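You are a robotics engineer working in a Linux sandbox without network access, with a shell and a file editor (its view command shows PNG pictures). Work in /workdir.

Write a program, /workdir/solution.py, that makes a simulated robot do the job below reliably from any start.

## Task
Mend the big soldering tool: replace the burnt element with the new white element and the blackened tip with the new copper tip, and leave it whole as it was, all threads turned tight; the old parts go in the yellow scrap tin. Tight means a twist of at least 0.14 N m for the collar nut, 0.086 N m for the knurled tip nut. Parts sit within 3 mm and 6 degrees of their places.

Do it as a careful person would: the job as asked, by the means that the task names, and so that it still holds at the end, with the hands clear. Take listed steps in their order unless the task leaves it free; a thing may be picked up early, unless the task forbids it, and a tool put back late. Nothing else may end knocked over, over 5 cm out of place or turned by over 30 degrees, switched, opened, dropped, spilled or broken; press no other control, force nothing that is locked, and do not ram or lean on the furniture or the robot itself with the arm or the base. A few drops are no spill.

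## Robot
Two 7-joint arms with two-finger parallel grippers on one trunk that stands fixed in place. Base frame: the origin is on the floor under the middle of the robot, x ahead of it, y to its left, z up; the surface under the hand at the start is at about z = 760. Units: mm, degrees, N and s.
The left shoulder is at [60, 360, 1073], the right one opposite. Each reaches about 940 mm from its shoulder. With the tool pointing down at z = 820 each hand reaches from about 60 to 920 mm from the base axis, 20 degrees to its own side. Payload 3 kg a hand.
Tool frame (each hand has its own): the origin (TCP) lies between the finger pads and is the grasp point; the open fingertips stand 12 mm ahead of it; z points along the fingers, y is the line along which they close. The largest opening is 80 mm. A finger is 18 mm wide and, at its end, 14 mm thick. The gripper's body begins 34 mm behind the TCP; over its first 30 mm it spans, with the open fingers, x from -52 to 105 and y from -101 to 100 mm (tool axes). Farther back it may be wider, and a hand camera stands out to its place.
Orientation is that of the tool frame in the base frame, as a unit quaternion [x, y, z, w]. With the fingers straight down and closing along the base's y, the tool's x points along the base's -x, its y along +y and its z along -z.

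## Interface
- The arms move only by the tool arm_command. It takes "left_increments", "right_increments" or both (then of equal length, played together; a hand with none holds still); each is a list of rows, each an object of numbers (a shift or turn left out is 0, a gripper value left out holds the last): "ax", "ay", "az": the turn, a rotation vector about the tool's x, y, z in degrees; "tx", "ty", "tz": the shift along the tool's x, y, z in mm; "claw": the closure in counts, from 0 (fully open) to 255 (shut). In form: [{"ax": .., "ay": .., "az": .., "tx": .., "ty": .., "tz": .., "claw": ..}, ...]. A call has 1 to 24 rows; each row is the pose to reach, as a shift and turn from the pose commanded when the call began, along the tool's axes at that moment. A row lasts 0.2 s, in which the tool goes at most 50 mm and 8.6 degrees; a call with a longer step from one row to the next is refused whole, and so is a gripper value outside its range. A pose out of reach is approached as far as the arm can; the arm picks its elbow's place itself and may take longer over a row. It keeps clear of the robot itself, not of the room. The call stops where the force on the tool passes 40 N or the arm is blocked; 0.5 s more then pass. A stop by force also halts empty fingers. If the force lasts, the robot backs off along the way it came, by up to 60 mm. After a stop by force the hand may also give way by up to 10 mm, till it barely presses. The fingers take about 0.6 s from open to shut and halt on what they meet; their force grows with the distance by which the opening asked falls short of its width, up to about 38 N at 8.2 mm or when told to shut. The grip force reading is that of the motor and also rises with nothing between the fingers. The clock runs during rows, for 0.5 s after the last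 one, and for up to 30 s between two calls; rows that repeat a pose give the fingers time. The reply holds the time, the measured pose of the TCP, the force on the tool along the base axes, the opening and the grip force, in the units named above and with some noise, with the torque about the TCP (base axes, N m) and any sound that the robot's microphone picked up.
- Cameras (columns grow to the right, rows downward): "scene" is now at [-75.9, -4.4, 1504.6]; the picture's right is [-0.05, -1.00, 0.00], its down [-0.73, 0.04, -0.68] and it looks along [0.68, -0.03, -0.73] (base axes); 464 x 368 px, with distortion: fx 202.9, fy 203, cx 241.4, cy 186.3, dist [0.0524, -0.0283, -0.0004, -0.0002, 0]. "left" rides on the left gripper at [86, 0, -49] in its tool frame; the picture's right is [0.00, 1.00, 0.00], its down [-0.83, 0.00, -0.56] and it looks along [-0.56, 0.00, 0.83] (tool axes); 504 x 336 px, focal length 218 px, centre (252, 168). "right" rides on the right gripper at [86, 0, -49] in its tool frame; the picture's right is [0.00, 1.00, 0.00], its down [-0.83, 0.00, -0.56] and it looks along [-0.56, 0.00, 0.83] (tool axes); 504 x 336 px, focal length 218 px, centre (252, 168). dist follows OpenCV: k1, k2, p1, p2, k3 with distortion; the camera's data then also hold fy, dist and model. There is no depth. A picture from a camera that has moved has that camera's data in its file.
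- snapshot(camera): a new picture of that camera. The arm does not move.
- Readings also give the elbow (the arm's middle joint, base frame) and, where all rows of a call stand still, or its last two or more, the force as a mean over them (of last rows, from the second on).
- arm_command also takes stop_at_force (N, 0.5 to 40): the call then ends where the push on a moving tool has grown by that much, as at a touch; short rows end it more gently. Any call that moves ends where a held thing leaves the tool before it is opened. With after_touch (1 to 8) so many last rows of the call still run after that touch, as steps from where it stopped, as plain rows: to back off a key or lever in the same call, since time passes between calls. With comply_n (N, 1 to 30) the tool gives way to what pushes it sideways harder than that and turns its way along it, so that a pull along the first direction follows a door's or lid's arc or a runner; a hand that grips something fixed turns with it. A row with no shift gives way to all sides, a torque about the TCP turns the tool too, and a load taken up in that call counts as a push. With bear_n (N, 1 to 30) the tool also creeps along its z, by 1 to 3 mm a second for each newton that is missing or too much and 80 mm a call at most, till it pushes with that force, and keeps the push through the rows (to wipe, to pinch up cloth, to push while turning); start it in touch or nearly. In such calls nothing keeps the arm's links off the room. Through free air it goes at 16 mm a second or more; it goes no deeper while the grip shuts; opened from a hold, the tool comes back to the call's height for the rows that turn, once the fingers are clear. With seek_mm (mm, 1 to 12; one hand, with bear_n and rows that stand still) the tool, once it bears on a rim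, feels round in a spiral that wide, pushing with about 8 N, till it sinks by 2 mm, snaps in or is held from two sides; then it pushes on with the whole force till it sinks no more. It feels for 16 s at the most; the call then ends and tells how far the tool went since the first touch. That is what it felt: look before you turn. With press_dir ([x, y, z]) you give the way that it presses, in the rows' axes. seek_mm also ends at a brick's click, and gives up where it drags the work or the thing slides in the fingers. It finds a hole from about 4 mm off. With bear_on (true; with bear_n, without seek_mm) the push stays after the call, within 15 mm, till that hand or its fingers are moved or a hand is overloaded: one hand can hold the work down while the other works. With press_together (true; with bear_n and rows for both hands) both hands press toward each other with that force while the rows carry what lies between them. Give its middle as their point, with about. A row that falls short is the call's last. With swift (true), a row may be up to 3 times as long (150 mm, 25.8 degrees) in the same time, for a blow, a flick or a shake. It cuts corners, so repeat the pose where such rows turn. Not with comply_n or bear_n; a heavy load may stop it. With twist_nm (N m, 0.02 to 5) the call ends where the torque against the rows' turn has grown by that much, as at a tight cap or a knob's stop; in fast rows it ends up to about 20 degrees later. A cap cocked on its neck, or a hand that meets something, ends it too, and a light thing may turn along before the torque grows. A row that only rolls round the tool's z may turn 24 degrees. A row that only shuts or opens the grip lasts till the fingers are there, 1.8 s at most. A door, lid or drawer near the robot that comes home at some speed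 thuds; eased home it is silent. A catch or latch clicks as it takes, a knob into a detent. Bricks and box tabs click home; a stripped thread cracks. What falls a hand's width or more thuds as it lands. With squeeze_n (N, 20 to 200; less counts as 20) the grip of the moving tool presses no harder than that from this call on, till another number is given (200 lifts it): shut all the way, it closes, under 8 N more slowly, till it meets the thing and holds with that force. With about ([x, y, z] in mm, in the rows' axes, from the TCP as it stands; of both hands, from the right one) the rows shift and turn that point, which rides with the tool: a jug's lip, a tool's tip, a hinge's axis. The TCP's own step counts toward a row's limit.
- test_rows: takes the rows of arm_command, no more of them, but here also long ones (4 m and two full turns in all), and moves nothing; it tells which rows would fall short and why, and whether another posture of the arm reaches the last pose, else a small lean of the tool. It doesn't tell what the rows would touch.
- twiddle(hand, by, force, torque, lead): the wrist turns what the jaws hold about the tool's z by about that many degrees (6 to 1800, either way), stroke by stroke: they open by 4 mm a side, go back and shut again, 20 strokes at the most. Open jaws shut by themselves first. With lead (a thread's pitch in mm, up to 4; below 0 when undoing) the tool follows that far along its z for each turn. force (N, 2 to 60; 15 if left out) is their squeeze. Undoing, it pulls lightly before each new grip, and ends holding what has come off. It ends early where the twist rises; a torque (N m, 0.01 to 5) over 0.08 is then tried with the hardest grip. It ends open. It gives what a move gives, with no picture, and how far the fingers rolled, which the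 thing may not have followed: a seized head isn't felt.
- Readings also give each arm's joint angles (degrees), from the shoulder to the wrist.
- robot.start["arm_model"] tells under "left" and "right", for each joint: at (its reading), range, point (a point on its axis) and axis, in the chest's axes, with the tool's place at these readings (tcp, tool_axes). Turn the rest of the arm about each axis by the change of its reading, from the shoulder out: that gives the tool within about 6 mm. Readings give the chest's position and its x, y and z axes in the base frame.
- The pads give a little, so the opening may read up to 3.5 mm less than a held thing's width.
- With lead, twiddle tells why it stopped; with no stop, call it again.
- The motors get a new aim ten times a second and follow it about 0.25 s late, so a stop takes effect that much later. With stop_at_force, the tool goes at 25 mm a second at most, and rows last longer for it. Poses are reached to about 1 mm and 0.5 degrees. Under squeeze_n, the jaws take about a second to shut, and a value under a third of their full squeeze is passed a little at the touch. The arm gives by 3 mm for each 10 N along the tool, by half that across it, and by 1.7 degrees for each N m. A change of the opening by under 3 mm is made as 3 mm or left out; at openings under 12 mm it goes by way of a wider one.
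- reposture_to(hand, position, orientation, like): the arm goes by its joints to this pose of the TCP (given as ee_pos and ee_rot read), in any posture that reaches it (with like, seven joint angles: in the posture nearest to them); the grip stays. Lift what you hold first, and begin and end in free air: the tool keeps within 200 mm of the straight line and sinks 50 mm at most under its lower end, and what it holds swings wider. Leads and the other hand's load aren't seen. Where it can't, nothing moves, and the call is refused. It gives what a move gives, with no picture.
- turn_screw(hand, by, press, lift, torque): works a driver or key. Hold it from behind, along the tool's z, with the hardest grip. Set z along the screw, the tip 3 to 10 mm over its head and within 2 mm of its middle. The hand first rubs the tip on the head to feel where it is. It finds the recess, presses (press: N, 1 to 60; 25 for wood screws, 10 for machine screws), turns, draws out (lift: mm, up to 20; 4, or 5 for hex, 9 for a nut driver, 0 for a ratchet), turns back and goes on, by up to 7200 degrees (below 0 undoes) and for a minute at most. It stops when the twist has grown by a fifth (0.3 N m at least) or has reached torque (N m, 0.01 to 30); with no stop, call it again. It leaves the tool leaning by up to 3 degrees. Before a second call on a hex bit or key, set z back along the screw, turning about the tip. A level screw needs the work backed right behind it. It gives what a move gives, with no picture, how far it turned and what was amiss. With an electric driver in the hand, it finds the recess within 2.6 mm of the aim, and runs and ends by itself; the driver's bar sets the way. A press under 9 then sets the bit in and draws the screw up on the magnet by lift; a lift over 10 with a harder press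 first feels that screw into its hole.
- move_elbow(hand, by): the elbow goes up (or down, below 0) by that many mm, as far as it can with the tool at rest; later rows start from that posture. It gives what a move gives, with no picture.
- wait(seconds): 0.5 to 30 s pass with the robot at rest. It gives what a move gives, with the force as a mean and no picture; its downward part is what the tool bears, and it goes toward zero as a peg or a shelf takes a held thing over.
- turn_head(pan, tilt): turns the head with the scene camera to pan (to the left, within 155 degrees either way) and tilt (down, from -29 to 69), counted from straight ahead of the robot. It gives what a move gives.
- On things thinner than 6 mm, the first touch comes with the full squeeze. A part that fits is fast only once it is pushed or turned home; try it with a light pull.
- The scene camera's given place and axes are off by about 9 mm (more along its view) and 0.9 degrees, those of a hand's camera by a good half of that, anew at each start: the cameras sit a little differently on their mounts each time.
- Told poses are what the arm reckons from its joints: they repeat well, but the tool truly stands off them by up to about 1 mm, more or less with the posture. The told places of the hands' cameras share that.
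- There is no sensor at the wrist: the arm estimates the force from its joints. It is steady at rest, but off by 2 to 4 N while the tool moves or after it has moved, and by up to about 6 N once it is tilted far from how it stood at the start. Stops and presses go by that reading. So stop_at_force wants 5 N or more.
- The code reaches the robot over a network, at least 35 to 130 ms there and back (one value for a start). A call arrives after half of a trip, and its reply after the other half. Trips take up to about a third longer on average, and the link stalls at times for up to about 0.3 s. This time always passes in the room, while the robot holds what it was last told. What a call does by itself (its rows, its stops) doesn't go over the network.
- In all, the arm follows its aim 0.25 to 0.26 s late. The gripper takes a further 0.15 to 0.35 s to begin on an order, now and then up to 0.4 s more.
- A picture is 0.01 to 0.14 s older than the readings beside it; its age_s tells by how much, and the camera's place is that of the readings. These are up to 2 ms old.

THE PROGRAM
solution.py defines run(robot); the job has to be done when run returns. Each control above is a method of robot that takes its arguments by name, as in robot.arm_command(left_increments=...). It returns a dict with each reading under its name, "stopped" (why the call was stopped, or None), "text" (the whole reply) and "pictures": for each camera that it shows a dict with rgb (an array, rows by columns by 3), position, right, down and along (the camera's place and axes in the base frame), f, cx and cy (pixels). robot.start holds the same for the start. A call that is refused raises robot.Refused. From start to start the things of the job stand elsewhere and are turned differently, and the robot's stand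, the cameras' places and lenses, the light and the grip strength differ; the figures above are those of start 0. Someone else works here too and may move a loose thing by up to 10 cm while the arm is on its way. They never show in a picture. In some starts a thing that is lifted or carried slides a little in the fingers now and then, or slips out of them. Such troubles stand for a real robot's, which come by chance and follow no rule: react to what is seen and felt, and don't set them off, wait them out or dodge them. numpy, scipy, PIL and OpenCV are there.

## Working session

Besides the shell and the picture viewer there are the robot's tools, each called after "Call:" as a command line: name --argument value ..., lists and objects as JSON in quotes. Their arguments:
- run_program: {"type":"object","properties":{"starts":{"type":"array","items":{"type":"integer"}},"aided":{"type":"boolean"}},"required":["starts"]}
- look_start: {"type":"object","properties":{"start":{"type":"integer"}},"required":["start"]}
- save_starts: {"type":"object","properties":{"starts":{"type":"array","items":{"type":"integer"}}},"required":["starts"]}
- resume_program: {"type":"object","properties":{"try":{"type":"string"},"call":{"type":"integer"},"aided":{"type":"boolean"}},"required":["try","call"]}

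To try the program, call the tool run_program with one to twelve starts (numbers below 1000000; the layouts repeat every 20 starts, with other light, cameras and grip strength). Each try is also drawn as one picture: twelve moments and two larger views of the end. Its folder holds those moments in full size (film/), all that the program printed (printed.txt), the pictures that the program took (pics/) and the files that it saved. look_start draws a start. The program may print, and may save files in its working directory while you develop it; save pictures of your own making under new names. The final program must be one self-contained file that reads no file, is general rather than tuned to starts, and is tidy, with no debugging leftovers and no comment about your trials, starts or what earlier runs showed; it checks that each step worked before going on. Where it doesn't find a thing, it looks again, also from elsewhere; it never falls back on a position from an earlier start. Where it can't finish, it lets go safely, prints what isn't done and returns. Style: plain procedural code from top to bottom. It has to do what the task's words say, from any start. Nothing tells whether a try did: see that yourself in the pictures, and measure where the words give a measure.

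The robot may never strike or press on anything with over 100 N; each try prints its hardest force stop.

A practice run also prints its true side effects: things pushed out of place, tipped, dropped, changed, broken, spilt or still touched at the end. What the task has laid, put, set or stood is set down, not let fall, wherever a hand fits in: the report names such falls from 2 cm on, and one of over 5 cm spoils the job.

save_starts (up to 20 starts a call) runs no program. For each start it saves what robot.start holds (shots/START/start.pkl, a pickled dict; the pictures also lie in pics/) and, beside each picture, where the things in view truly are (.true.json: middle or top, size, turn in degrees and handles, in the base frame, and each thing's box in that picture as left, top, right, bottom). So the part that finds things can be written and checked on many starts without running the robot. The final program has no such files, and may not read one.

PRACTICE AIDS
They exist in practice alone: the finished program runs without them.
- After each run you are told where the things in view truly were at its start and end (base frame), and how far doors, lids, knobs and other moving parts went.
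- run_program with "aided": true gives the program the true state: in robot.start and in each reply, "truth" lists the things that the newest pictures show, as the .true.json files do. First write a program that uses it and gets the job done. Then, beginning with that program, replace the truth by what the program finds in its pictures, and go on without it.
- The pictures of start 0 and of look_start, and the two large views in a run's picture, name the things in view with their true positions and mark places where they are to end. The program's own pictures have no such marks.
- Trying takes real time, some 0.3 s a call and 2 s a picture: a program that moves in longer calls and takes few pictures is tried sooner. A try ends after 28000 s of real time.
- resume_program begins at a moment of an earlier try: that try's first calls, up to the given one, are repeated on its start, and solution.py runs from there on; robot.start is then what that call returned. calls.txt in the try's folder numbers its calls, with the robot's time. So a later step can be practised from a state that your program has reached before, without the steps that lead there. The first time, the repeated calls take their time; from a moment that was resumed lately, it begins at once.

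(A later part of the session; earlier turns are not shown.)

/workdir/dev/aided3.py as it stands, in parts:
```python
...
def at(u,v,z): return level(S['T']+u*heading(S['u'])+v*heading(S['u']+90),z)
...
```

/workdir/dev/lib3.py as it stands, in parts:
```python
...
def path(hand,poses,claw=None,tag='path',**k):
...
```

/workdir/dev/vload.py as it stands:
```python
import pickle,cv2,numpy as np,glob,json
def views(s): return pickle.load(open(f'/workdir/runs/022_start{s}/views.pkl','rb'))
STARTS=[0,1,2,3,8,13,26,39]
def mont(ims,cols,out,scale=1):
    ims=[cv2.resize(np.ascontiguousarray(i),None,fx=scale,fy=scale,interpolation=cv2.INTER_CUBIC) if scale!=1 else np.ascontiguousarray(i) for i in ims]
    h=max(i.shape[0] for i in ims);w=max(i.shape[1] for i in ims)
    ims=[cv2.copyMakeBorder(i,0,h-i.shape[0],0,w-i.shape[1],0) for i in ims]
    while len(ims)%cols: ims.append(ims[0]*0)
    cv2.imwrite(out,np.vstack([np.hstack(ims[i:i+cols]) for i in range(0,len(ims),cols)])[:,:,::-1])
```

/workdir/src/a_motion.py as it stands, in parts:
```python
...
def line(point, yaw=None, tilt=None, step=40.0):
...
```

View /workdir/pics/v0.png

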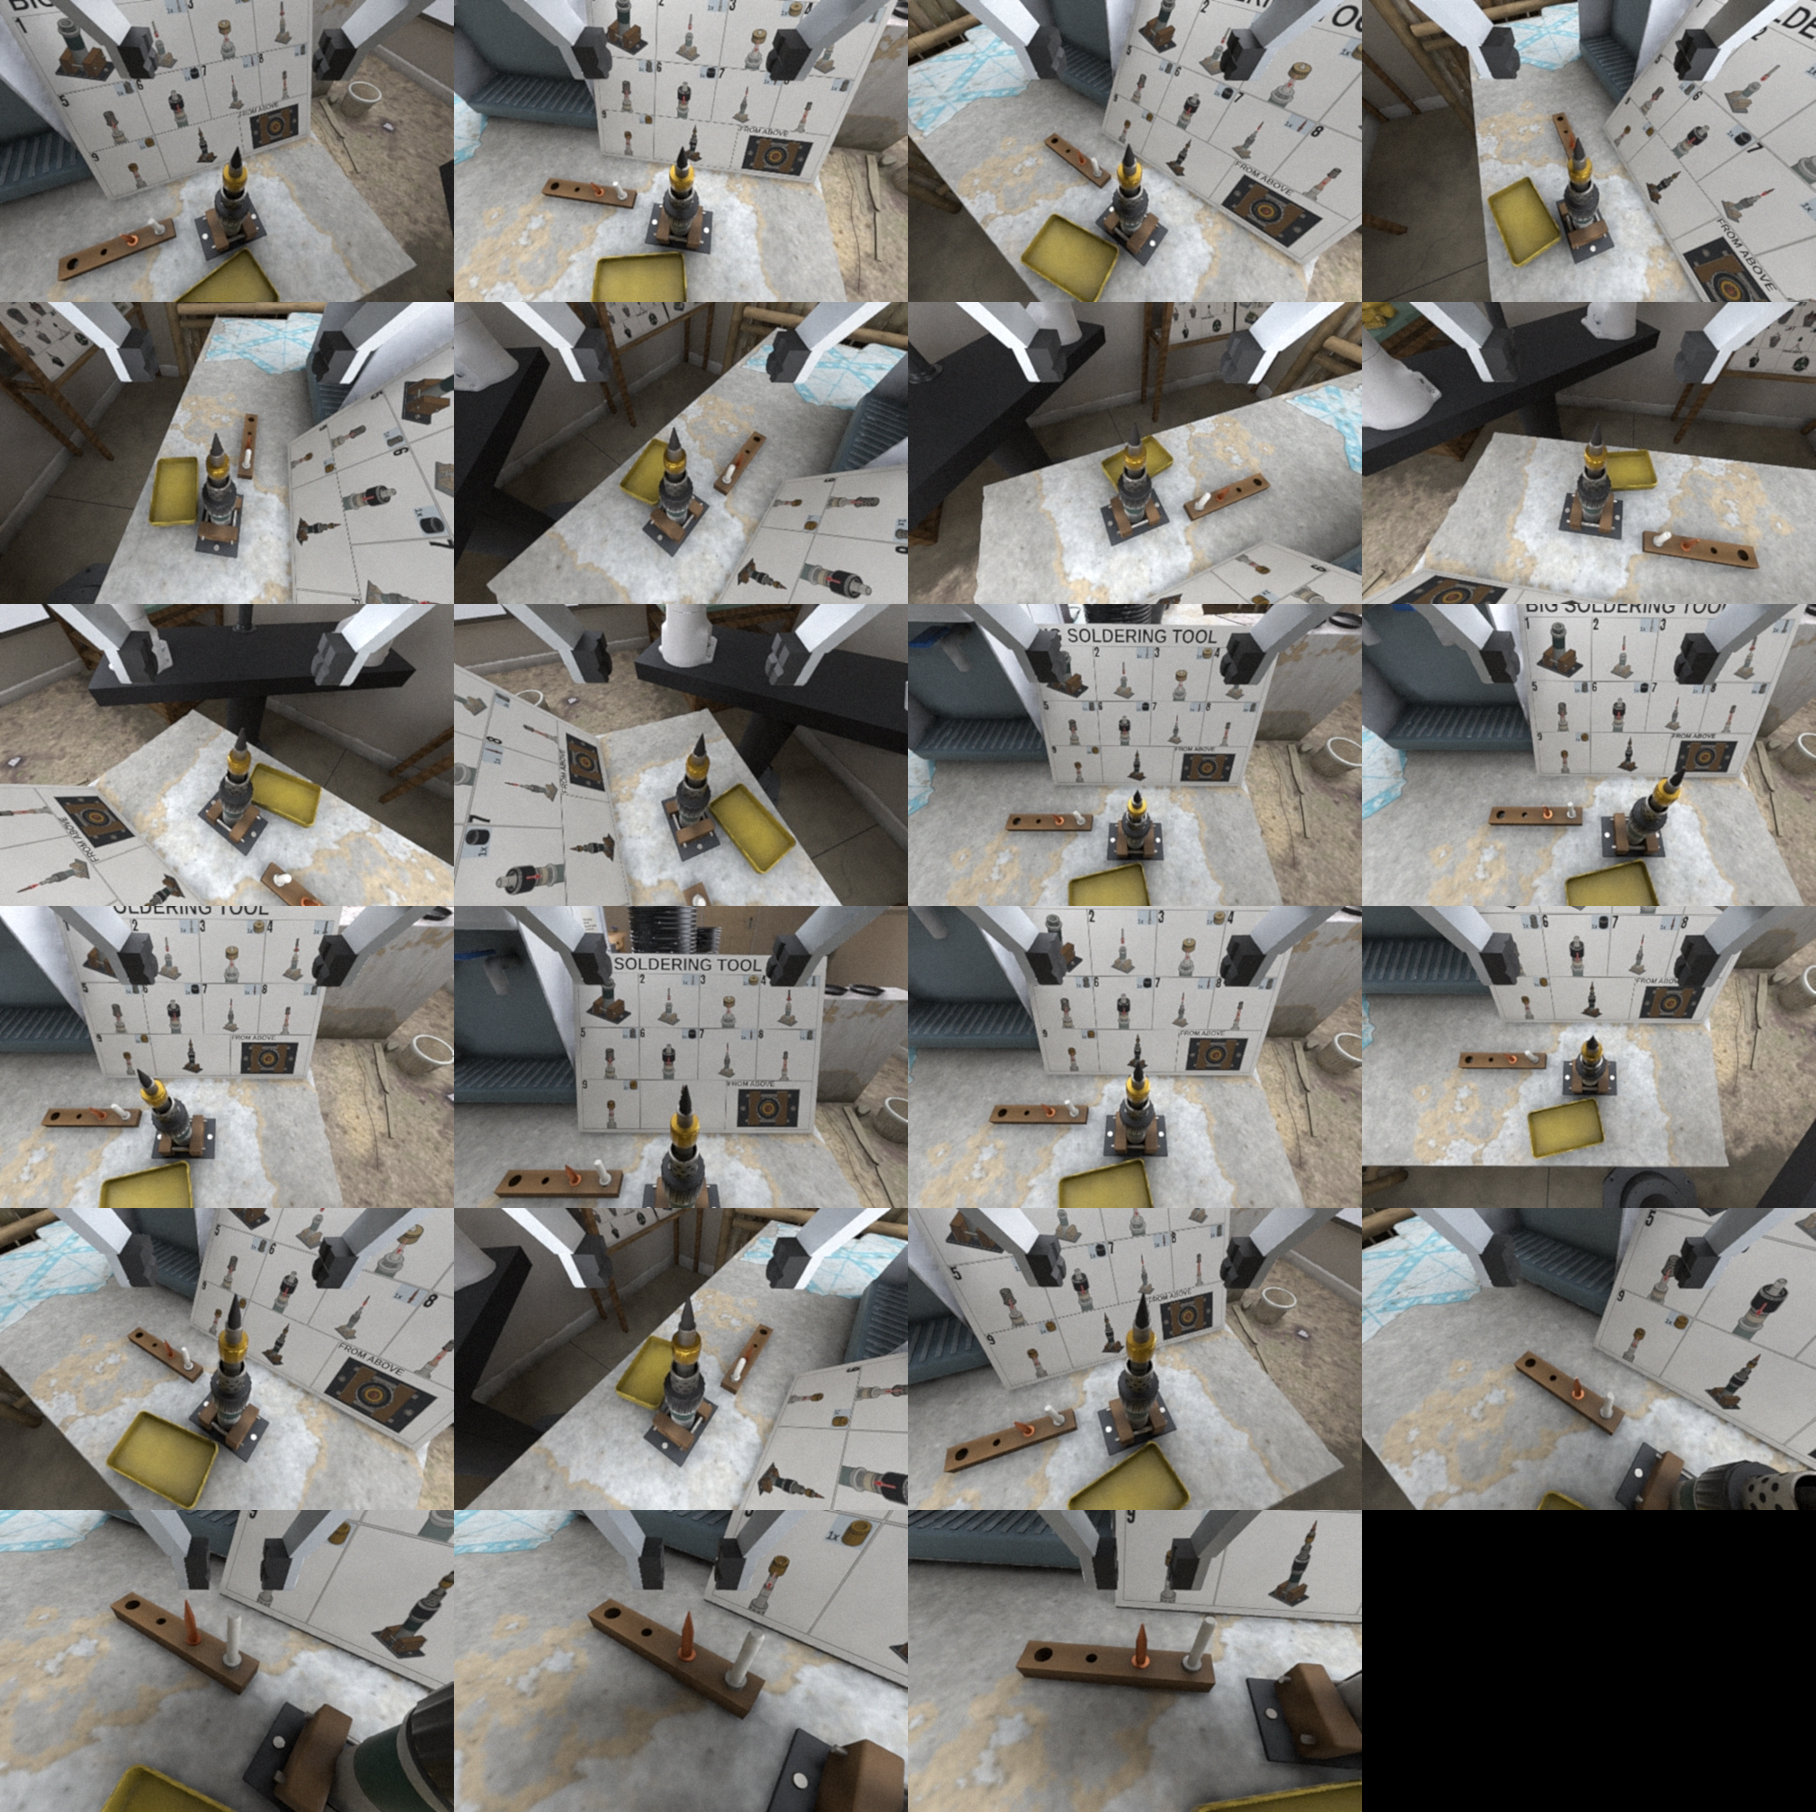

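View /workdir/pics/scenes.png

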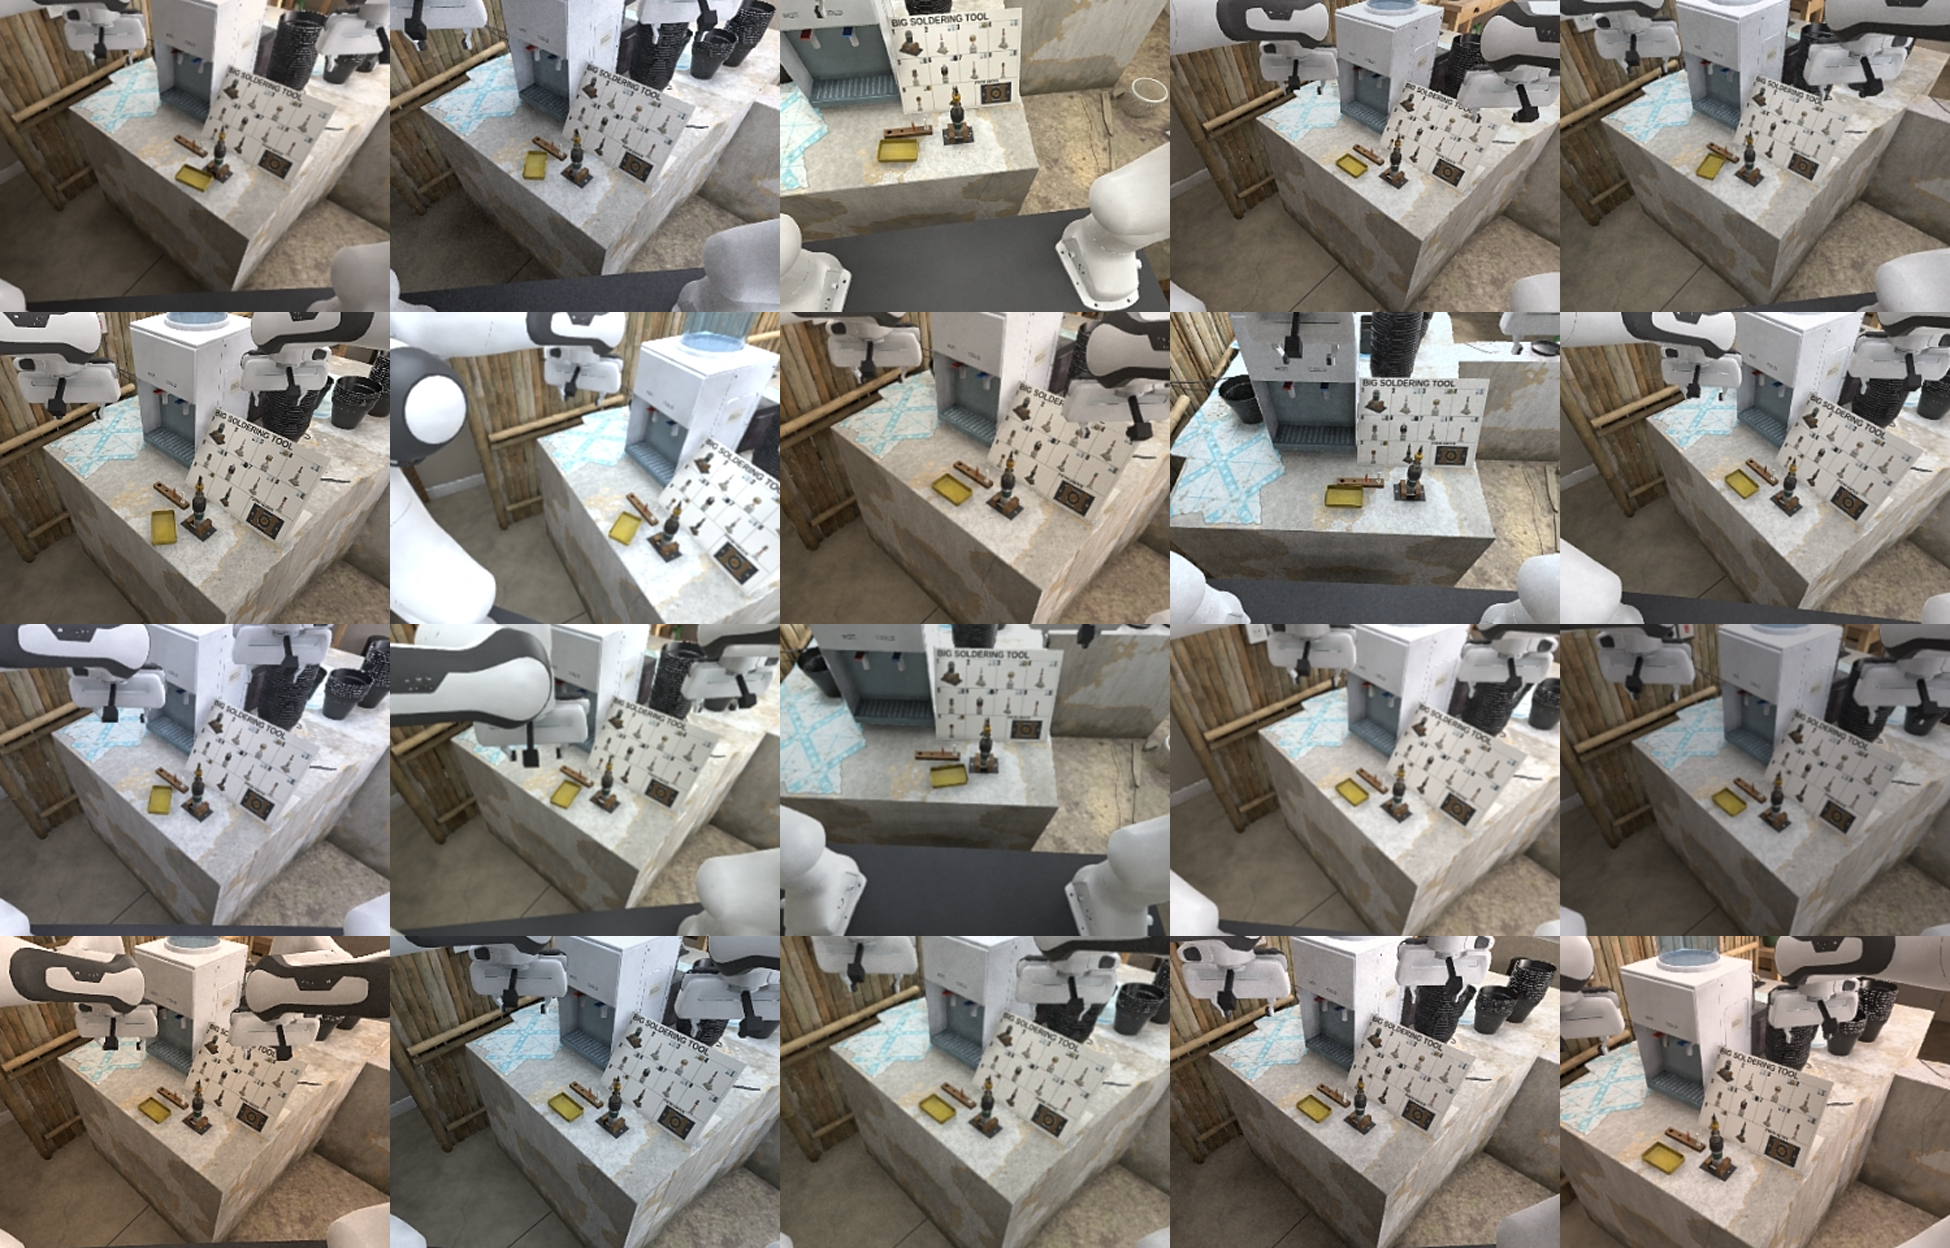

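```bash
cd /workdir/dev && python3 -c "
from vload import *
for s in range(20):
    d=pickle.load(open(f'/workdir/shots/{s}/start.pkl','rb'))
    o=[]
    for c in ('scene','right'):
        p=d['pictures'][c]
        o.append(str({k:(np.round(v,3).tolist() if k not in('rgb','model') else (v.shape if k=='rgb' else v)) for k,v in p.items() if k not in ('right','down','along','age_s','position')}))
    print(s,*o)
d=views(0); print(d['T'],d['u']); print(d['truth'])
v=d['views'][0]; print(v['position'],v['right'],v['down'],v['along'],v['pos'],v['rot'])
"; cat /workdir/shots/0/pics/000_scene.true.json | head -c 2500
```

```text
0 {'f': 202.9, 'cx': 241.4, 'cy': 186.3, 'fy': 203.0, 'dist': [0.052, -0.028, -0.0, -0.0, 0.0], 'model': 'radial', 'rgb': (368, 464, 3)} {'f': 218.2, 'cx': 252.0, 'cy': 168.0, 'rgb': (336, 504, 3)}
1 {'f': 204.3, 'cx': 241.4, 'cy': 186.3, 'fy': 204.3, 'dist': [0.052, -0.028, -0.0, -0.0, 0.0], 'model': 'radial', 'rgb': (368, 464, 3)} {'f': 218.2, 'cx': 252.0, 'cy': 168.0, 'rgb': (336, 504, 3)}
2 {'f': 209.9, 'cx': 241.4, 'cy': 186.3, 'fy': 210.0, 'dist': [0.052, -0.028, -0.0, -0.0, 0.0], 'model': 'radial', 'rgb': (368, 464, 3)} {'f': 218.2, 'cx': 252.0, 'cy': 168.0, 'rgb': (336, 504, 3)}
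3 {'f': 206.2, 'cx': 241.4, 'cy': 186.3, 'fy': 206.3, 'dist': [0.052, -0.028, -0.0, -0.0, 0.0], 'model': 'radial', 'rgb': (368, 464, 3)} {'f': 218.2, 'cx': 252.0, 'cy': 168.0, 'rgb': (336, 504, 3)}
4 {'f': 202.8, 'cx': 241.4, 'cy': 186.3, 'fy': 202.8, 'dist': [0.052, -0.028, -0.0, -0.0, 0.0], 'model': 'radial', 'rgb': (368, 464, 3)} {'f': 218.2, 'cx': 252.0, 'cy': 168.0, 'rgb': (336, 504, 3)}
5 {'f': 231.1, 'cx': 241.4, 'cy': 186.3, 'fy': 231.2, 'dist': [0.052, -0.028, -0.0, -0.0, 0.0], 'model': 'radial', 'rgb': (368, 464, 3)} {'f': 218.2, 'cx': 252.0, 'cy': 168.0, 'rgb': (336, 504, 3)}
6 {'f': 212.9, 'cx': 241.4, 'cy': 186.3, 'fy': 213.0, 'dist': [0.052, -0.028, -0.0, -0.0, 0.0], 'model': 'radial', 'rgb': (368, 464, 3)} {'f': 218.2, 'cx': 252.0, 'cy': 168.0, 'rgb': (336, 504, 3)}
7 {'f': 245.8, 'cx': 241.4, 'cy': 186.3, 'fy': 245.9, 'dist': [0.052, -0.028, -0.0, -0.0, 0.0], 'model': 'radial', 'rgb': (368, 464, 3)} {'f': 218.2, 'cx': 252.0, 'cy': 168.0, 'rgb': (336, 504, 3)}
8 {'f': 208.5, 'cx': 241.4, 'cy': 186.3, 'fy': 208.5, 'dist': [0.052, -0.028, -0.0, -0.0, 0.0], 'model': 'radial', 'rgb': (368, 464, 3)} {'f': 218.2, 'cx': 252.0, 'cy': 168.0, 'rgb': (336, 504, 3)}
9 {'f': 207.0, 'cx': 241.4, 'cy': 186.3, 'fy': 207.1, 'dist': [0.052, -0.028, -0.0, -0.0, 0.0], 'model': 'radial', 'rgb': (368, 464, 3)} {'f': 218.2, 'cx': 252.0, 'cy': 168.0, 'rgb': (336, 504, 3)}
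10 {'f': 214.3, 'cx': 241.4, 'cy': 186.3, 'fy': 214.4, 'dist': [0.052, -0.028, -0.0, -0.0, 0.0], 'model': 'radial', 'rgb': (368, 464, 3)} {'f': 218.2, 'cx': 252.0, 'cy': 168.0, 'rgb': (336, 504, 3)}
11 {'f': 203.9, 'cx': 241.4, 'cy': 186.3, 'fy': 204.0, 'dist': [0.052, -0.028, -0.0, -0.0, 0.0], 'model': 'radial', 'rgb': (368, 464, 3)} {'f': 218.2, 'cx': 252.0, 'cy': 168.0, 'rgb': (336, 504, 3)}
12 {'f': 201.1, 'cx': 241.4, 'cy': 186.3, 'fy': 201.2, 'dist': [0.052, -0.028, -0.0, -0.0, 0.0], 'model': 'radial', 'rgb': (368, 464, 3)} {'f': 218.2, 'cx': 252.0, 'cy': 168.0, 'rgb': (336, 504, 3)}
13 {'f': 216.7, 'cx': 241.4, 'cy': 186.3, 'fy': 216.8, 'dist': [0.052, -0.028, -0.0, -0.0, 0.0], 'model': 'radial', 'rgb': (368, 464, 3)} {'f': 218.2, 'cx': 252.0, 'cy': 168.0, 'rgb': (336, 504, 3)}
14 {'f': 220.5, 'cx': 241.4, 'cy': 186.3, 'fy': 220.5, 'dist': [0.052, -0.028, -0.0, -0.0, 0.0], 'model': 'radial', 'rgb': (368, 464, 3)} {'f': 218.2, 'cx': 252.0, 'cy': 168.0, 'rgb': (336, 504, 3)}
15 {'f': 203.0, 'cx': 241.4, 'cy': 186.3, 'fy': 203.1, 'dist': [0.052, -0.028, -0.0, -0.0, 0.0], 'model': 'radial', 'rgb': (368, 464, 3)} {'f': 218.2, 'cx': 252.0, 'cy': 168.0, 'rgb': (336, 504, 3)}
16 {'f': 224.6, 'cx': 241.4, 'cy': 186.3, 'fy': 224.7, 'dist': [0.052, -0.028, -0.0, -0.0, 0.0], 'model': 'radial', 'rgb': (368, 464, 3)} {'f': 218.2, 'cx': 252.0, 'cy': 168.0, 'rgb': (336, 504, 3)}
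17 {'f': 232.7, 'cx': 241.4, 'cy': 186.3, 'fy': 232.7, 'dist': [0.052, -0.028, -0.0, -0.0, 0.0], 'model': 'radial', 'rgb': (368, 464, 3)} {'f': 218.2, 'cx': 252.0, 'cy': 168.0, 'rgb': (336, 504, 3)}
18 {'f': 214.5, 'cx': 241.4, 'cy': 186.3, 'fy': 214.6, 'dist': [0.052, -0.028, -0.0, -0.0, 0.0], 'model': 'radial', 'rgb': (368, 464, 3)} {'f': 218.2, 'cx': 252.0, 'cy': 168.0, 'rgb': (336, 504, 3)}
19 {'f': 241.7, 'cx': 241.4, 'cy': 186.3, 'fy': 241.8, 'dist': [0.052, -0.028, -0.0, -0.0, 0.0], 'model': 'radial', 'rgb': (368, 464, 3)} {'f': 218.2, 'cx': 252.0, 'cy': 168.0, 'rgb': (336, 504, 3)}
[ 566. -141.    0.] -45.0
{'vented heat shield': {'name': 'vented heat shield', 'centre': [566.0, -141.0, 894.0], 'size': [30.0, 30.0, 32.0], 'yaw': -135.0, 'tilt': 0, 'foot_top_z': [878.0, 910.0]}, 'copper tip': {'name': 'copper tip', 'centre': [686.0, -64.0, 790.0], 'size': [14.0, 14.0, 58.0], 'yaw': 45.0, 'tilt': 0, 'foot_top_z': [761.0, 819.0]}, 'white element': {'name': 'white element', 'centre': [658.0, -92.0, 793.0], 'size': [14.0, 14.0, 66.0], 'yaw': 45.0, 'tilt': 0, 'foot_top_z': [760.0, 826.0]}, 'collar nut': {'name': 'collar nut', 'centre': [566.0, -141.0, 867.0], 'size': [40.0, 40.0, 32.0], 'yaw': -135.0, 'tilt': 0, 'foot_top_z': [851.0, 883.0]}, 'scrap': {'name': 'scrap', 'top': [534.0, -53.0, 764.0], 'size': [114.0, 69.0], 'yaw': 58.0}, 'dispenser cold tap lever': {'name': 'dispenser cold tap lever', 'centre': [902.0, -89.0, 1021.0], 'moves': 'turns', 'axis': [-0.71, -0.71, 0.0], 'pivot': [919.0, -105.0, 1021.0], 'now': -0.0, 'shut_open': [0.0, 25.0]}, 'soldering tool leaflet': {'name': 'soldering tool leaflet', 'centre': [691.0, -305.0, 888.0], 'size': [400.0, 188.0, 257.0], 'yaw': -135.0, 'tilt': 0, 'foot_top_z': [760.0, 1017.0]}, 'yellow scrap tin': {'name': 'yellow scrap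 tin', 'centre': [534.0, -53.0, 771.0], 'size': [120.0, 75.0, 22.0], 'yaw': 58.0, 'tilt': 0, 'foot_top_z': [760.0, 782.0]}, 'dispenser hot tap lever': {'name': 'dispenser hot tap lever', 'centre': [980.0, -11.0, 1021.0], 'moves': 'turns', 'axis': [-0.71, -0.71, 0.0], 'pivot': [996.0, -28.0, 1021.0], 'now': -0.0, 'shut_open': [0.0, 25.0]}, 'white water dispenser': {'name': 'white water dispenser', 'centre': [1024.0, -133.0, 1056.0], 'size': [304.0, 304.0, 592.0], 'yaw': 45.0, 'tilt': 0, 'foot_top_z': [760.0, 1352.0]}}
[ 539.   -71.  1089.1] [ 0.9173  0.3981 -0.0017] [ 0.3308 -0.7599  0.5596] [ 0.2215 -0.5139 -0.8288] [ 573.6 -150.8 1039.6] [[-0.39890553  0.91698592 -0.00334666]
 [ 0.91698592  0.39891354  0.00219375]
 [ 0.00334666 -0.00219375 -0.99999199]]
{"time_s": 0.0, "things": [{"name": "steel barrel", "centre": [566.0, -141.0, 907.0], "size": [30.0, 28.0, 62.0], "yaw": -135.0, "tilt": 0, "foot_top_z": [876.0, 938.0]}, {"name": "vented heat shield", "centre": [566.0, -141.0, 894.0], "size": [30.0, 30.0, 32.0], "yaw": -135.0, "tilt": 0, "foot_top_z": [878.0, 910.0], "box": [267, 168, 273, 176]}, {"name": "copper tip", "centre": [686.0, -64.0, 790.0], "size": [14.0, 14.0, 58.0], "yaw": 45.0, "tilt": 0, "foot_top_z": [761.0, 819.0]}, {"name": "tip sleeve", "centre": [566.0, -141.0, 949.0], "size": [14.0, 14.0, 18.0], "yaw": -135.0, "tilt": 0, "foot_top_z": [940.0, 958.0]}, {"name": "white element", "centre": [658.0, -92.0, 793.0], "size": [14.0, 14.0, 66.0], "yaw": 45.0, "tilt": 0, "foot_top_z": [760.0, 826.0]}, {"name": "collar nut", "centre": [566.0, -141.0, 867.0], "size": [40.0, 40.0, 32.0], "yaw": -135.0, "tilt": 0, "foot_top_z": [851.0, 883.0], "box": [264, 171, 274, 182]}, {"name": "knurled tip nut", "centre": [566.0, -141.0, 936.0], "size": [21.0, 20.0, 17.0], "yaw":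 -135.0, "tilt": 0, "foot_top_z": [928.0, 945.0]}, {"name": "blackened tip", "centre": [566.0, -141.0, 951.0], "size": [14.0, 14.0, 58.0], "yaw": -135.0, "tilt": 0, "foot_top_z": [922.0, 980.0]}, {"name": "scrap", "top": [534.0, -53.0, 764.0], "size": [114.0, 69.0], "yaw": 58.0}, {"name": "dispenser cold tap lever", "centre": [902.0, -89.0, 1021.0], "moves": "turns", "axis": [-0.71, -0.71, 0.0], "pivot": [919.0, -105.0, 1021.0], "now": -0.0, "shut_open": [0.0, 25.0], "box": [248, 104, 256, 109]}, {"name": "dispenser hot tap lever", "centre": [980.0, -11.0, 1021.0], "moves": "turns", "axis": [-0.71, -0.71, 0.0], "pivot": [996.0, -28.0, 1021.0], "now": -0.0, "shut_open": [0.0, 25.0], "box": [231, 97, 240, 102]}, {"name": "soldering tool leaflet", "centre": [691.0, -305.0, 888.0], "size": [400.0, 188.0, 257.0], "yaw": -135.0, "tilt": 0, "foot_top_z": [760.0, 1017.0], "box": [255, 109, 360, 204]}]}
```

```bash
cd /workdir/dev && cat > cal1.py <<'E'
from vload import *
import time,sys
from scipy import optimize
from scipy.spatial.transform import Rotation
np.set_printoptions(precision=2,suppress=True,linewidth=200)
def pose(v,m):
    told=np.array([v['right'],v['down'],v['along']],float)
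    told=Rotation.from_matrix(told).as_matrix()
    return np.array(v['position'])+told.T@m[:3],Rotation.from_rotvec(m[3:],degrees=True).as_matrix()@told
def rays(v,px,m):
    c,R=pose(v,m); d=np.c_[(px-[v['cx'],v['cy']]+OFF)/v['f'],np.ones(len(px))]@R
    return c,d/np.linalg.norm(d,axis=1)[:,None]
OFF=float(sys.argv[1]) if len(sys.argv)>1 else .5
def feats(v):
    g=cv2.cvtColor(v['rgb'],cv2.COLOR_RGB2GRAY)
    mask=np.full(g.shape,255,np.uint8); mask[235:]=0
    k,d=cv2.SIFT_create(1200,contrastThreshold=0.02,enable_precise_upscale=True).detectAndCompute(g,mask)
    return np.array([p.pt for p in k]),np.sqrt(d/d.sum(1,keepdims=True))
def tracks(vs):
    F=[feats(v) for v in vs]; m0=np.zeros(6)
    Rr=[rays(v,f[0],m0) for v,f in zip(vs,F)]
    owner={}; T=[]
    for i in range(len(vs)):
        for j in range(i+1,len(vs)):
            sim=F[i][1]@F[j][1].T
            b=Rr[j][0]-Rr[i][0]
            n=np.cross(b,Rr[i][1]); n/=np.linalg.norm(n,axis=1)[:,None]
            sim[np.abs(n@Rr[j][1].T)>0.05]=0
            best=sim.argmax(1); top=np.partition(sim,-2,axis=1)[:,-2:]
            d=np.sqrt(np.maximum(2-2*top,0))
            ok=(d[:,1]<.75*d[:,0])&(sim.argmax(0)[best]==np.arange(len(best)))&(d[:,1]<.4)
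            for a in np.flatnonzero(ok):
                t=owner.get((i,a)) or owner.get((j,best[a]))
                if t is None: t={}; T.append(t)
                t.setdefault(i,a); t.setdefault(j,best[a]); owner[i,a]=owner[j,best[a]]=t
    obs=np.array([(n,i,*F[i][0][a]) for n,t in enumerate(T) for i,a in t.items()])
    return obs
def solve(vs,obs,verbose=False):
    def res(m,obs,full=False):
        n=obs[:,0].astype(int); C=np.zeros((len(obs),3)); D=C.copy()
        for i,v in enumerate(vs):
            s=obs[:,1]==i; C[s],D[s]=rays(v,obs[s,2:],m)
        P=np.eye(3)-D[:,:,None]*D[:,None,:]
        A=np.zeros((n.max()+1,3,3))+np.eye(3)*1e-9; b=np.zeros((n.max()+1,3))
        np.add.at(A,n,P); np.add.at(b,n,np.einsum('nij,nj->ni',P,C))
        X=np.linalg.solve(A,b[:,:,None])[:,:,0]
        d=X[n]-C; dist=np.linalg.norm(d,axis=1)
        r=(d/dist[:,None]-D)*218
        return (r,X,dist) if full else r.ravel()
    m=np.zeros(6)
    for gate in (6,2.5,1.2):
        r,X,dist=res(m,obs,True); n=obs[:,0].astype(int)
        bad=np.unique(n[(np.linalg.norm(r,axis=1)>gate)|(dist<110)|(dist>900)])
        o=obs[~np.isin(n,bad)]
        s=optimize.least_squares(lambda m:np.r_[res(m,o),m/[5,5,5,.5,.5,.5]*.3],m,loss='soft_l1',f_scale=gate/5,diff_step=None,x_scale=[5,5,5,.5,.5,.5]); m=s.x
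    r,X,dist=res(m,o,True); X=X[np.unique(o[:,0].astype(int))]
    z=X[:,2][(X[:,2]>745)&(X[:,2]<775)]
    h=np.median(z)
    for k in range(5): h=np.median(z[np.abs(z-h)<4])
    return m,len(X),len(o),np.sqrt((r**2).sum(1).mean()),h,(np.abs(z-h)<4).sum(),X
if __name__=='__main__':
  out={}
  for s in STARTS:
    d=views(s); V=[v for v in d['views'] if v['tag']=='cal']
    for name,idx in (('all',range(16)),('A',[0,2,4,6,8,10,11,13,15]),('B',[1,3,5,7,9,12,13,14,15]),('C',[0,1,2,3,10,11,12,13,15])):
        vs=[V[i] for i in idx]; t=time.time()
        m,nx,no,rms,h,nh,X=solve(vs,tracks(vs))
        if name=='all': out[s]=m
        print(s,name,m,nx,no,'rms %.2f table %.2f (%d) %.1fs'%(rms,h,nh,time.time()-t))
  pickle.dump(out,open('mounts.pkl','wb'))
E
python3 cal1.py; python3 -c "import cv2; print(cv2.__version__)"
```

```text
0 all [ 4.75 -3.64 -0.65  0.54  0.4   0.33] 1105 4008 rms 0.35 table 760.53 (420) 3.8s
0 A [ 4.7  -3.76 -0.8   0.54  0.38  0.33] 684 2032 rms 0.35 table 759.77 (250) 1.2s
0 B [ 4.84 -3.73 -0.59  0.55  0.42  0.33] 704 2106 rms 0.34 table 760.85 (248) 1.2s
0 C [ 4.64 -3.8  -0.61  0.56  0.38  0.32] 731 2460 rms 0.34 table 760.77 (220) 1.2s
1 all [ 1.01 -0.95  4.07  0.16 -0.02  0.45] 1198 4464 rms 0.31 table 761.04 (542) 3.5s
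1 A [ 1.   -0.94  4.07  0.16 -0.04  0.52] 729 2196 rms 0.30 table 761.21 (331) 1.4s
1 B [ 1.05 -1.14  3.91  0.19 -0.01  0.43] 722 2183 rms 0.32 table 760.64 (330) 1.4s
1 C [ 1.49 -0.88  4.04  0.14  0.03  0.47] 762 2544 rms 0.31 table 761.27 (299) 1.5s
2 all [ 3.82  2.49 -4.98  0.7   0.63  0.6 ] 1257 4395 rms 0.34 table 760.03 (700) 5.0s
2 A [ 3.78  2.34 -4.96  0.72  0.62  0.63] 742 2165 rms 0.32 table 760.22 (383) 1.5s
2 B [ 3.71  2.45 -4.94  0.69  0.6   0.63] 711 2024 rms 0.32 table 759.87 (388) 1.6s
2 C [ 3.33  2.4  -4.91  0.71  0.61  0.6 ] 737 2347 rms 0.33 table 760.15 (329) 1.7s
3 all [ 6.13  0.98 17.07 -0.33 -0.11  0.13] 1104 4023 rms 0.34 table 760.65 (364) 4.3s
3 A [ 6.17  0.92 16.93 -0.34 -0.11  0.15] 695 2132 rms 0.33 table 760.27 (209) 1.2s
3 B [ 6.23  0.95 17.01 -0.29 -0.11  0.16] 639 1939 rms 0.32 table 761.51 (174) 1.6s
3 C [ 6.58  1.02 17.08 -0.35 -0.04  0.15] 742 2546 rms 0.33 table 760.39 (195) 1.2s
8 all [-3.13 -0.13  9.49 -0.22 -0.16  0.06] 1513 6026 rms 0.25 table 760.73 (1122) 3.5s
8 A [-3.1   0.16  9.5  -0.26 -0.16  0.08] 960 2924 rms 0.24 table 760.80 (716) 1.2s
8 B [-3.1  -0.08  9.61 -0.22 -0.16  0.08] 939 2893 rms 0.24 table 760.97 (724) 1.2s
8 C [-3.26  0.13  9.5  -0.26 -0.19  0.05] 999 3288 rms 0.24 table 760.80 (712) 1.6s
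13 all [-1.02 -0.67  8.06  0.16 -0.47  0.11] 1244 4559 rms 0.30 table 759.76 (543) 3.1s
13 A [-0.85 -0.71  8.36  0.17 -0.45  0.13] 777 2282 rms 0.29 table 760.18 (352) 1.2s
13 B [-1.21 -0.58  7.84  0.15 -0.5   0.09] 771 2307 rms 0.29 table 759.40 (340) 1.2s
13 C [-0.7  -0.75  8.06  0.17 -0.44  0.12] 803 2613 rms 0.30 table 759.94 (284) 1.2s
26 all [-1.95  1.68 -2.28 -0.19 -0.3  -0.1 ] 1137 4180 rms 0.34 table 759.64 (421) 3.1s
26 A [-1.73  1.7  -2.27 -0.21 -0.28 -0.09] 695 2063 rms 0.32 table 759.58 (249) 1.2s
26 B [-2.25  1.83 -2.26 -0.21 -0.34 -0.09] 719 2134 rms 0.31 table 759.76 (271) 1.1s
26 C [-2.18  1.49 -2.33 -0.16 -0.3  -0.1 ] 723 2394 rms 0.32 table 759.66 (226) 1.3s
39 all [-0.4  -1.11 -0.6   0.45  0.02  0.64] 1304 5066 rms 0.27 table 761.86 (858) 2.7s
39 A [-0.27 -1.23 -0.52  0.47  0.05  0.62] 806 2421 rms 0.25 table 761.89 (527) 1.1s
39 B [-0.51 -0.78 -0.8   0.4   0.01  0.62] 770 2355 rms 0.25 table 761.74 (510) 1.0s
39 C [-0.26 -1.35 -0.52  0.5   0.04  0.66] 883 2846 rms 0.26 table 761.93 (560) 1.2s
4.12.0
```

```bash
cd /workdir/dev && cat > cal2.py <<'E'
import cal1
from cal1 import *
M=pickle.load(open('mounts.pkl','rb'))
for s in STARTS:
    d=views(s); vs=[v for v in d['views'] if v['tag']=='cal']
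    obs=tracks(vs)
    def res(p,obs,full=False):
        m=p[:6]
        n=obs[:,0].astype(int); C=np.zeros((len(obs),3)); D=C.copy()
        q=(obs[:,2:]+.5-[252+p[8],168+p[9]])/(218.2+p[6]); q=q*(1+p[7]*(q**2).sum(1,keepdims=True)/100); px=q*218.2+[252,168]-.5
        for i,v in enumerate(vs):
            s=obs[:,1]==i; C[s],D[s]=rays(v,px[s],m)
        P=np.eye(3)-D[:,:,None]*D[:,None,:]
        A=np.zeros((n.max()+1,3,3))+np.eye(3)*1e-9; b=np.zeros((n.max()+1,3))
        np.add.at(A,n,P); np.add.at(b,n,np.einsum('nij,nj->ni',P,C))
        X=np.linalg.solve(A,b[:,:,None])[:,:,0]
        d=X[n]-C; dist=np.linalg.norm(d,axis=1)
        r=(d/dist[:,None]-D)*218
        return (r,X,dist) if full else r.ravel()
    p=np.r_[M[s],0,0,0,0]
    r,X,dist=res(p,obs,True); n=obs[:,0].astype(int)
    o=obs[~np.isin(n,np.unique(n[(np.linalg.norm(r,axis=1)>1.2)|(dist<110)|(dist>900)]))]
    a=optimize.least_squares(res,p,args=(o,),loss='soft_l1',f_scale=.3)
    r,X,_=res(a.x,o,True);z=X[:,2][(X[:,2]>755)&(X[:,2]<765)]
    print(s,a.x,np.median(z),np.sqrt((r**2).sum(1).mean()))
E
python3 cal2.py
```

```text
0 [ 4.72 -3.55 -1.86  0.59  0.41  0.33  0.7  -0.12 -0.07  0.24] 760.7356748052707 0.35150714596937443
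1 [ 1.05 -0.97  2.41  0.24 -0.02  0.45  1.01 -0.12  0.05  0.25] 761.0379544912261 0.312416290888239
2 [ 3.85  2.61 -7.87  0.83  0.65  0.6   1.66 -0.2  -0.1   0.59] 760.2088993461547 0.33914601425611224
3 [ 6.32  1.12 15.02 -0.25 -0.11  0.14  1.22 -0.24  0.13  0.36] 760.7237088542611 0.33385225673568597
8 [-3.06 -0.03  9.11 -0.18 -0.16  0.06  0.18 -0.03  0.09  0.18] 760.7361353290992 0.2534648968540225
13 [-0.94 -0.77  7.94  0.08 -0.47  0.11  0.09 -0.1   0.06 -0.35] 759.613914251594 0.3026495944454952
26 [-2.01  1.79 -3.31 -0.09 -0.29 -0.1   0.62 -0.03 -0.09  0.42] 759.900437282321 0.3420342118327375
39 [-0.19 -0.92 -3.19  0.58 -0.02  0.64  1.4  -0.21  0.27  0.62] 761.8097515971332 0.27139307190276224
```

```bash
cd /workdir/dev && cat >> vload.py <<'E'
from scipy.spatial.transform import Rotation
from scipy import ndimage,optimize
np.set_printoptions(precision=2,suppress=True,linewidth=200)
def mounted(v,m):
    told=Rotation.from_matrix(np.array([v['right'],v['down'],v['along']],float)).as_matrix()
    return dict(v,C=np.array(v['position'])+told.T@m[:3],R=Rotation.from_rotvec(m[3:],degrees=True).as_matrix()@told)
def proj(v,P):
    q=(P-v['C'])@v['R'].T
    return q[...,:2]/q[...,2:]*v['f']+[v['cx']-.5,v['cy']-.5]
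def runpic(run,n):
    j=json.load(open(f'/workdir/runs/{run}/pics/{n:03d}_right.json'))
    j['rgb']=cv2.imread(f'/workdir/runs/{run}/pics/{n:03d}_right.png')[:,:,::-1].copy(); return j
def rect(v,p,z0,z1,half,k=8):
    "picture resampled on the upright plane through the axis"
    n=np.r_[v['C'][:2]-p[:2],0]; n/=np.linalg.norm(n); s=np.cross([0,0,1],n)
    a=np.arange(-half*k,half*k+1)/k; z=np.arange(z1*k,z0*k-1,-1)/k
    P=np.r_[p[:2],0]+a[None,:,None]*s+z[:,None,None]*np.array([0,0,1.])
    q=proj(v,P).astype(np.float32)
    return cv2.remap(v['rgb'],q[...,0],q[...,1],cv2.INTER_CUBIC)
E
cat ../runs/021_start0/pics/005_right.json; python3 -c "
from vload import *
import os
fs=sorted(glob.glob('/workdir/runs/021_start0/pics/*_right.png'))[1:]
ims=[]
for f in fs:
    im=cv2.imread(f)[::-1,::-1,::-1][:280,122:382].copy(); cv2.putText(im,os.path.basename(f)[:3],(3,14),0,.5,(255,0,0),1); ims.append(im)
print(len(ims))
mont(ims,9,'/workdir/pics/a.png',0.85)
"
```

```text
{"position": [480.6, -124.7, 1089.0], "right": [0.1731, 0.9849, -0.0032], "down": [0.8149, -0.1414, 0.5621], "along": [0.5531, -0.0998, -0.8271], "f": 218.2, "cx": 252.0, "cy": 168.0, "age_s": 0.034}50
```

View /workdir/pics/a.png

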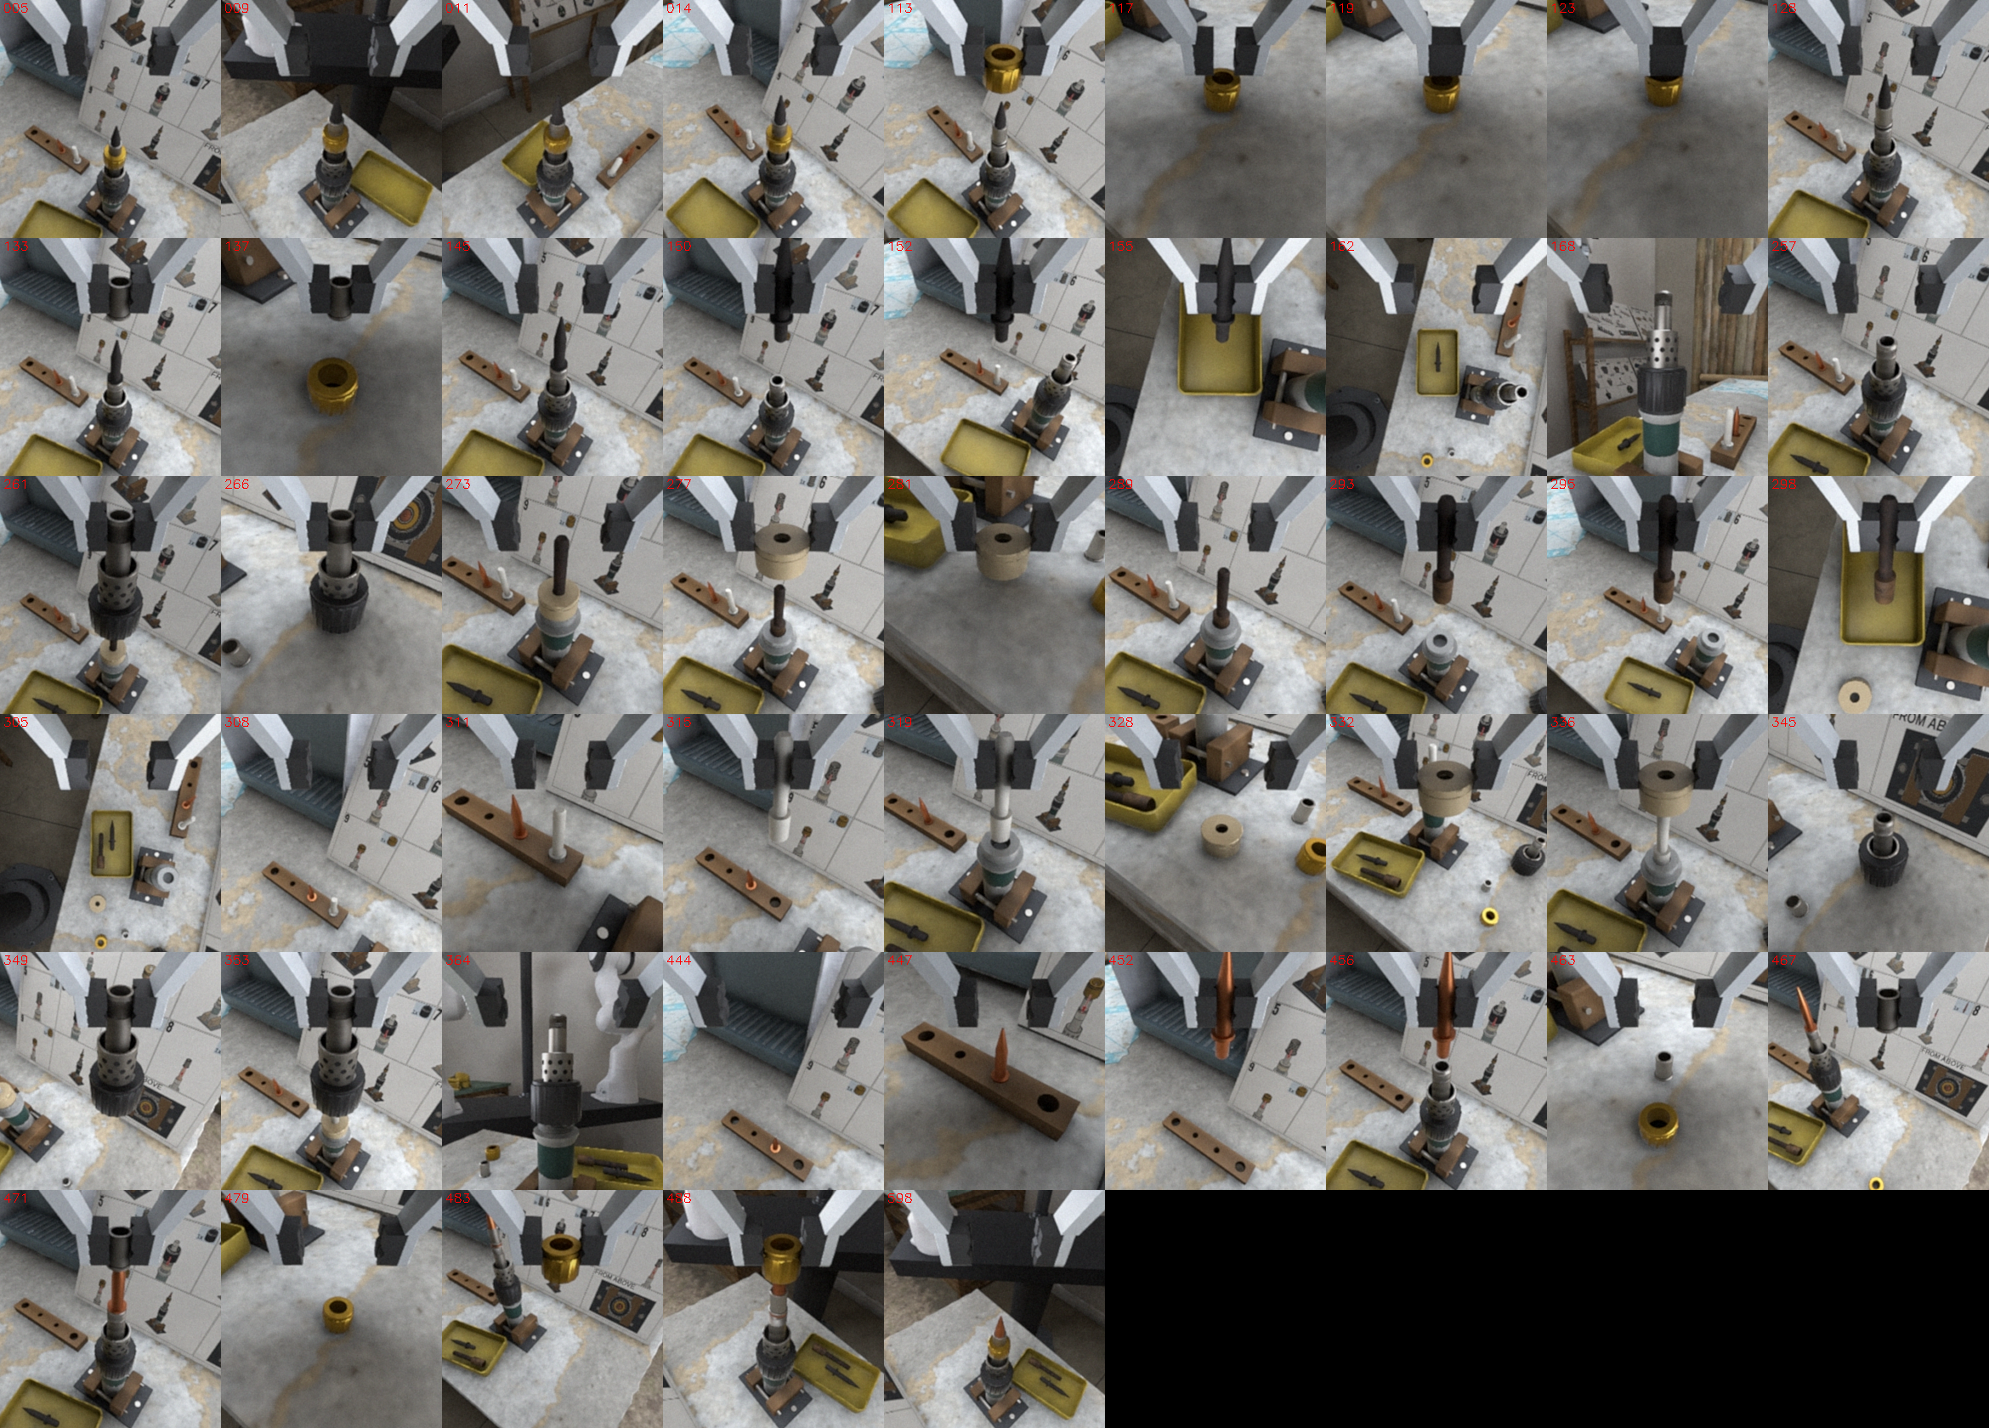

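```bash
cd /workdir/dev && python3 -c "
from vload import *
M=pickle.load(open('mounts.pkl','rb'))
ims=[]
def grid(im,z0,z1,half,k=8):
    im=im.copy()
    for z in range(int(np.ceil(z0/10)*10),int(z1),10):
        y=int((z1-z)*k); cv2.line(im,(0,y),(14,y),(255,0,0),1); cv2.putText(im,str(z),(16,y+4),0,.4,(255,0,0),1)
    for a in range(-20,21,5):
        x=int((a+half)*k); cv2.line(im,(x,0),(x,12 if a else 24),(255,0,0),1)
    return im
d=views(8); T=d['T']
for v in d['views'][16:18]: ims.append(grid(rect(mounted(v,M[8]),T,835,985,26),835,985,26))
T=views(0)['T']
for n in (168,364,145,273): ims.append(grid(rect(mounted(runpic('021_start0',n),M[0]),T,835,985,26),835,985,26))
mont(ims,6,'/workdir/pics/a.png',.8)
"
```

```text
(no output)
```

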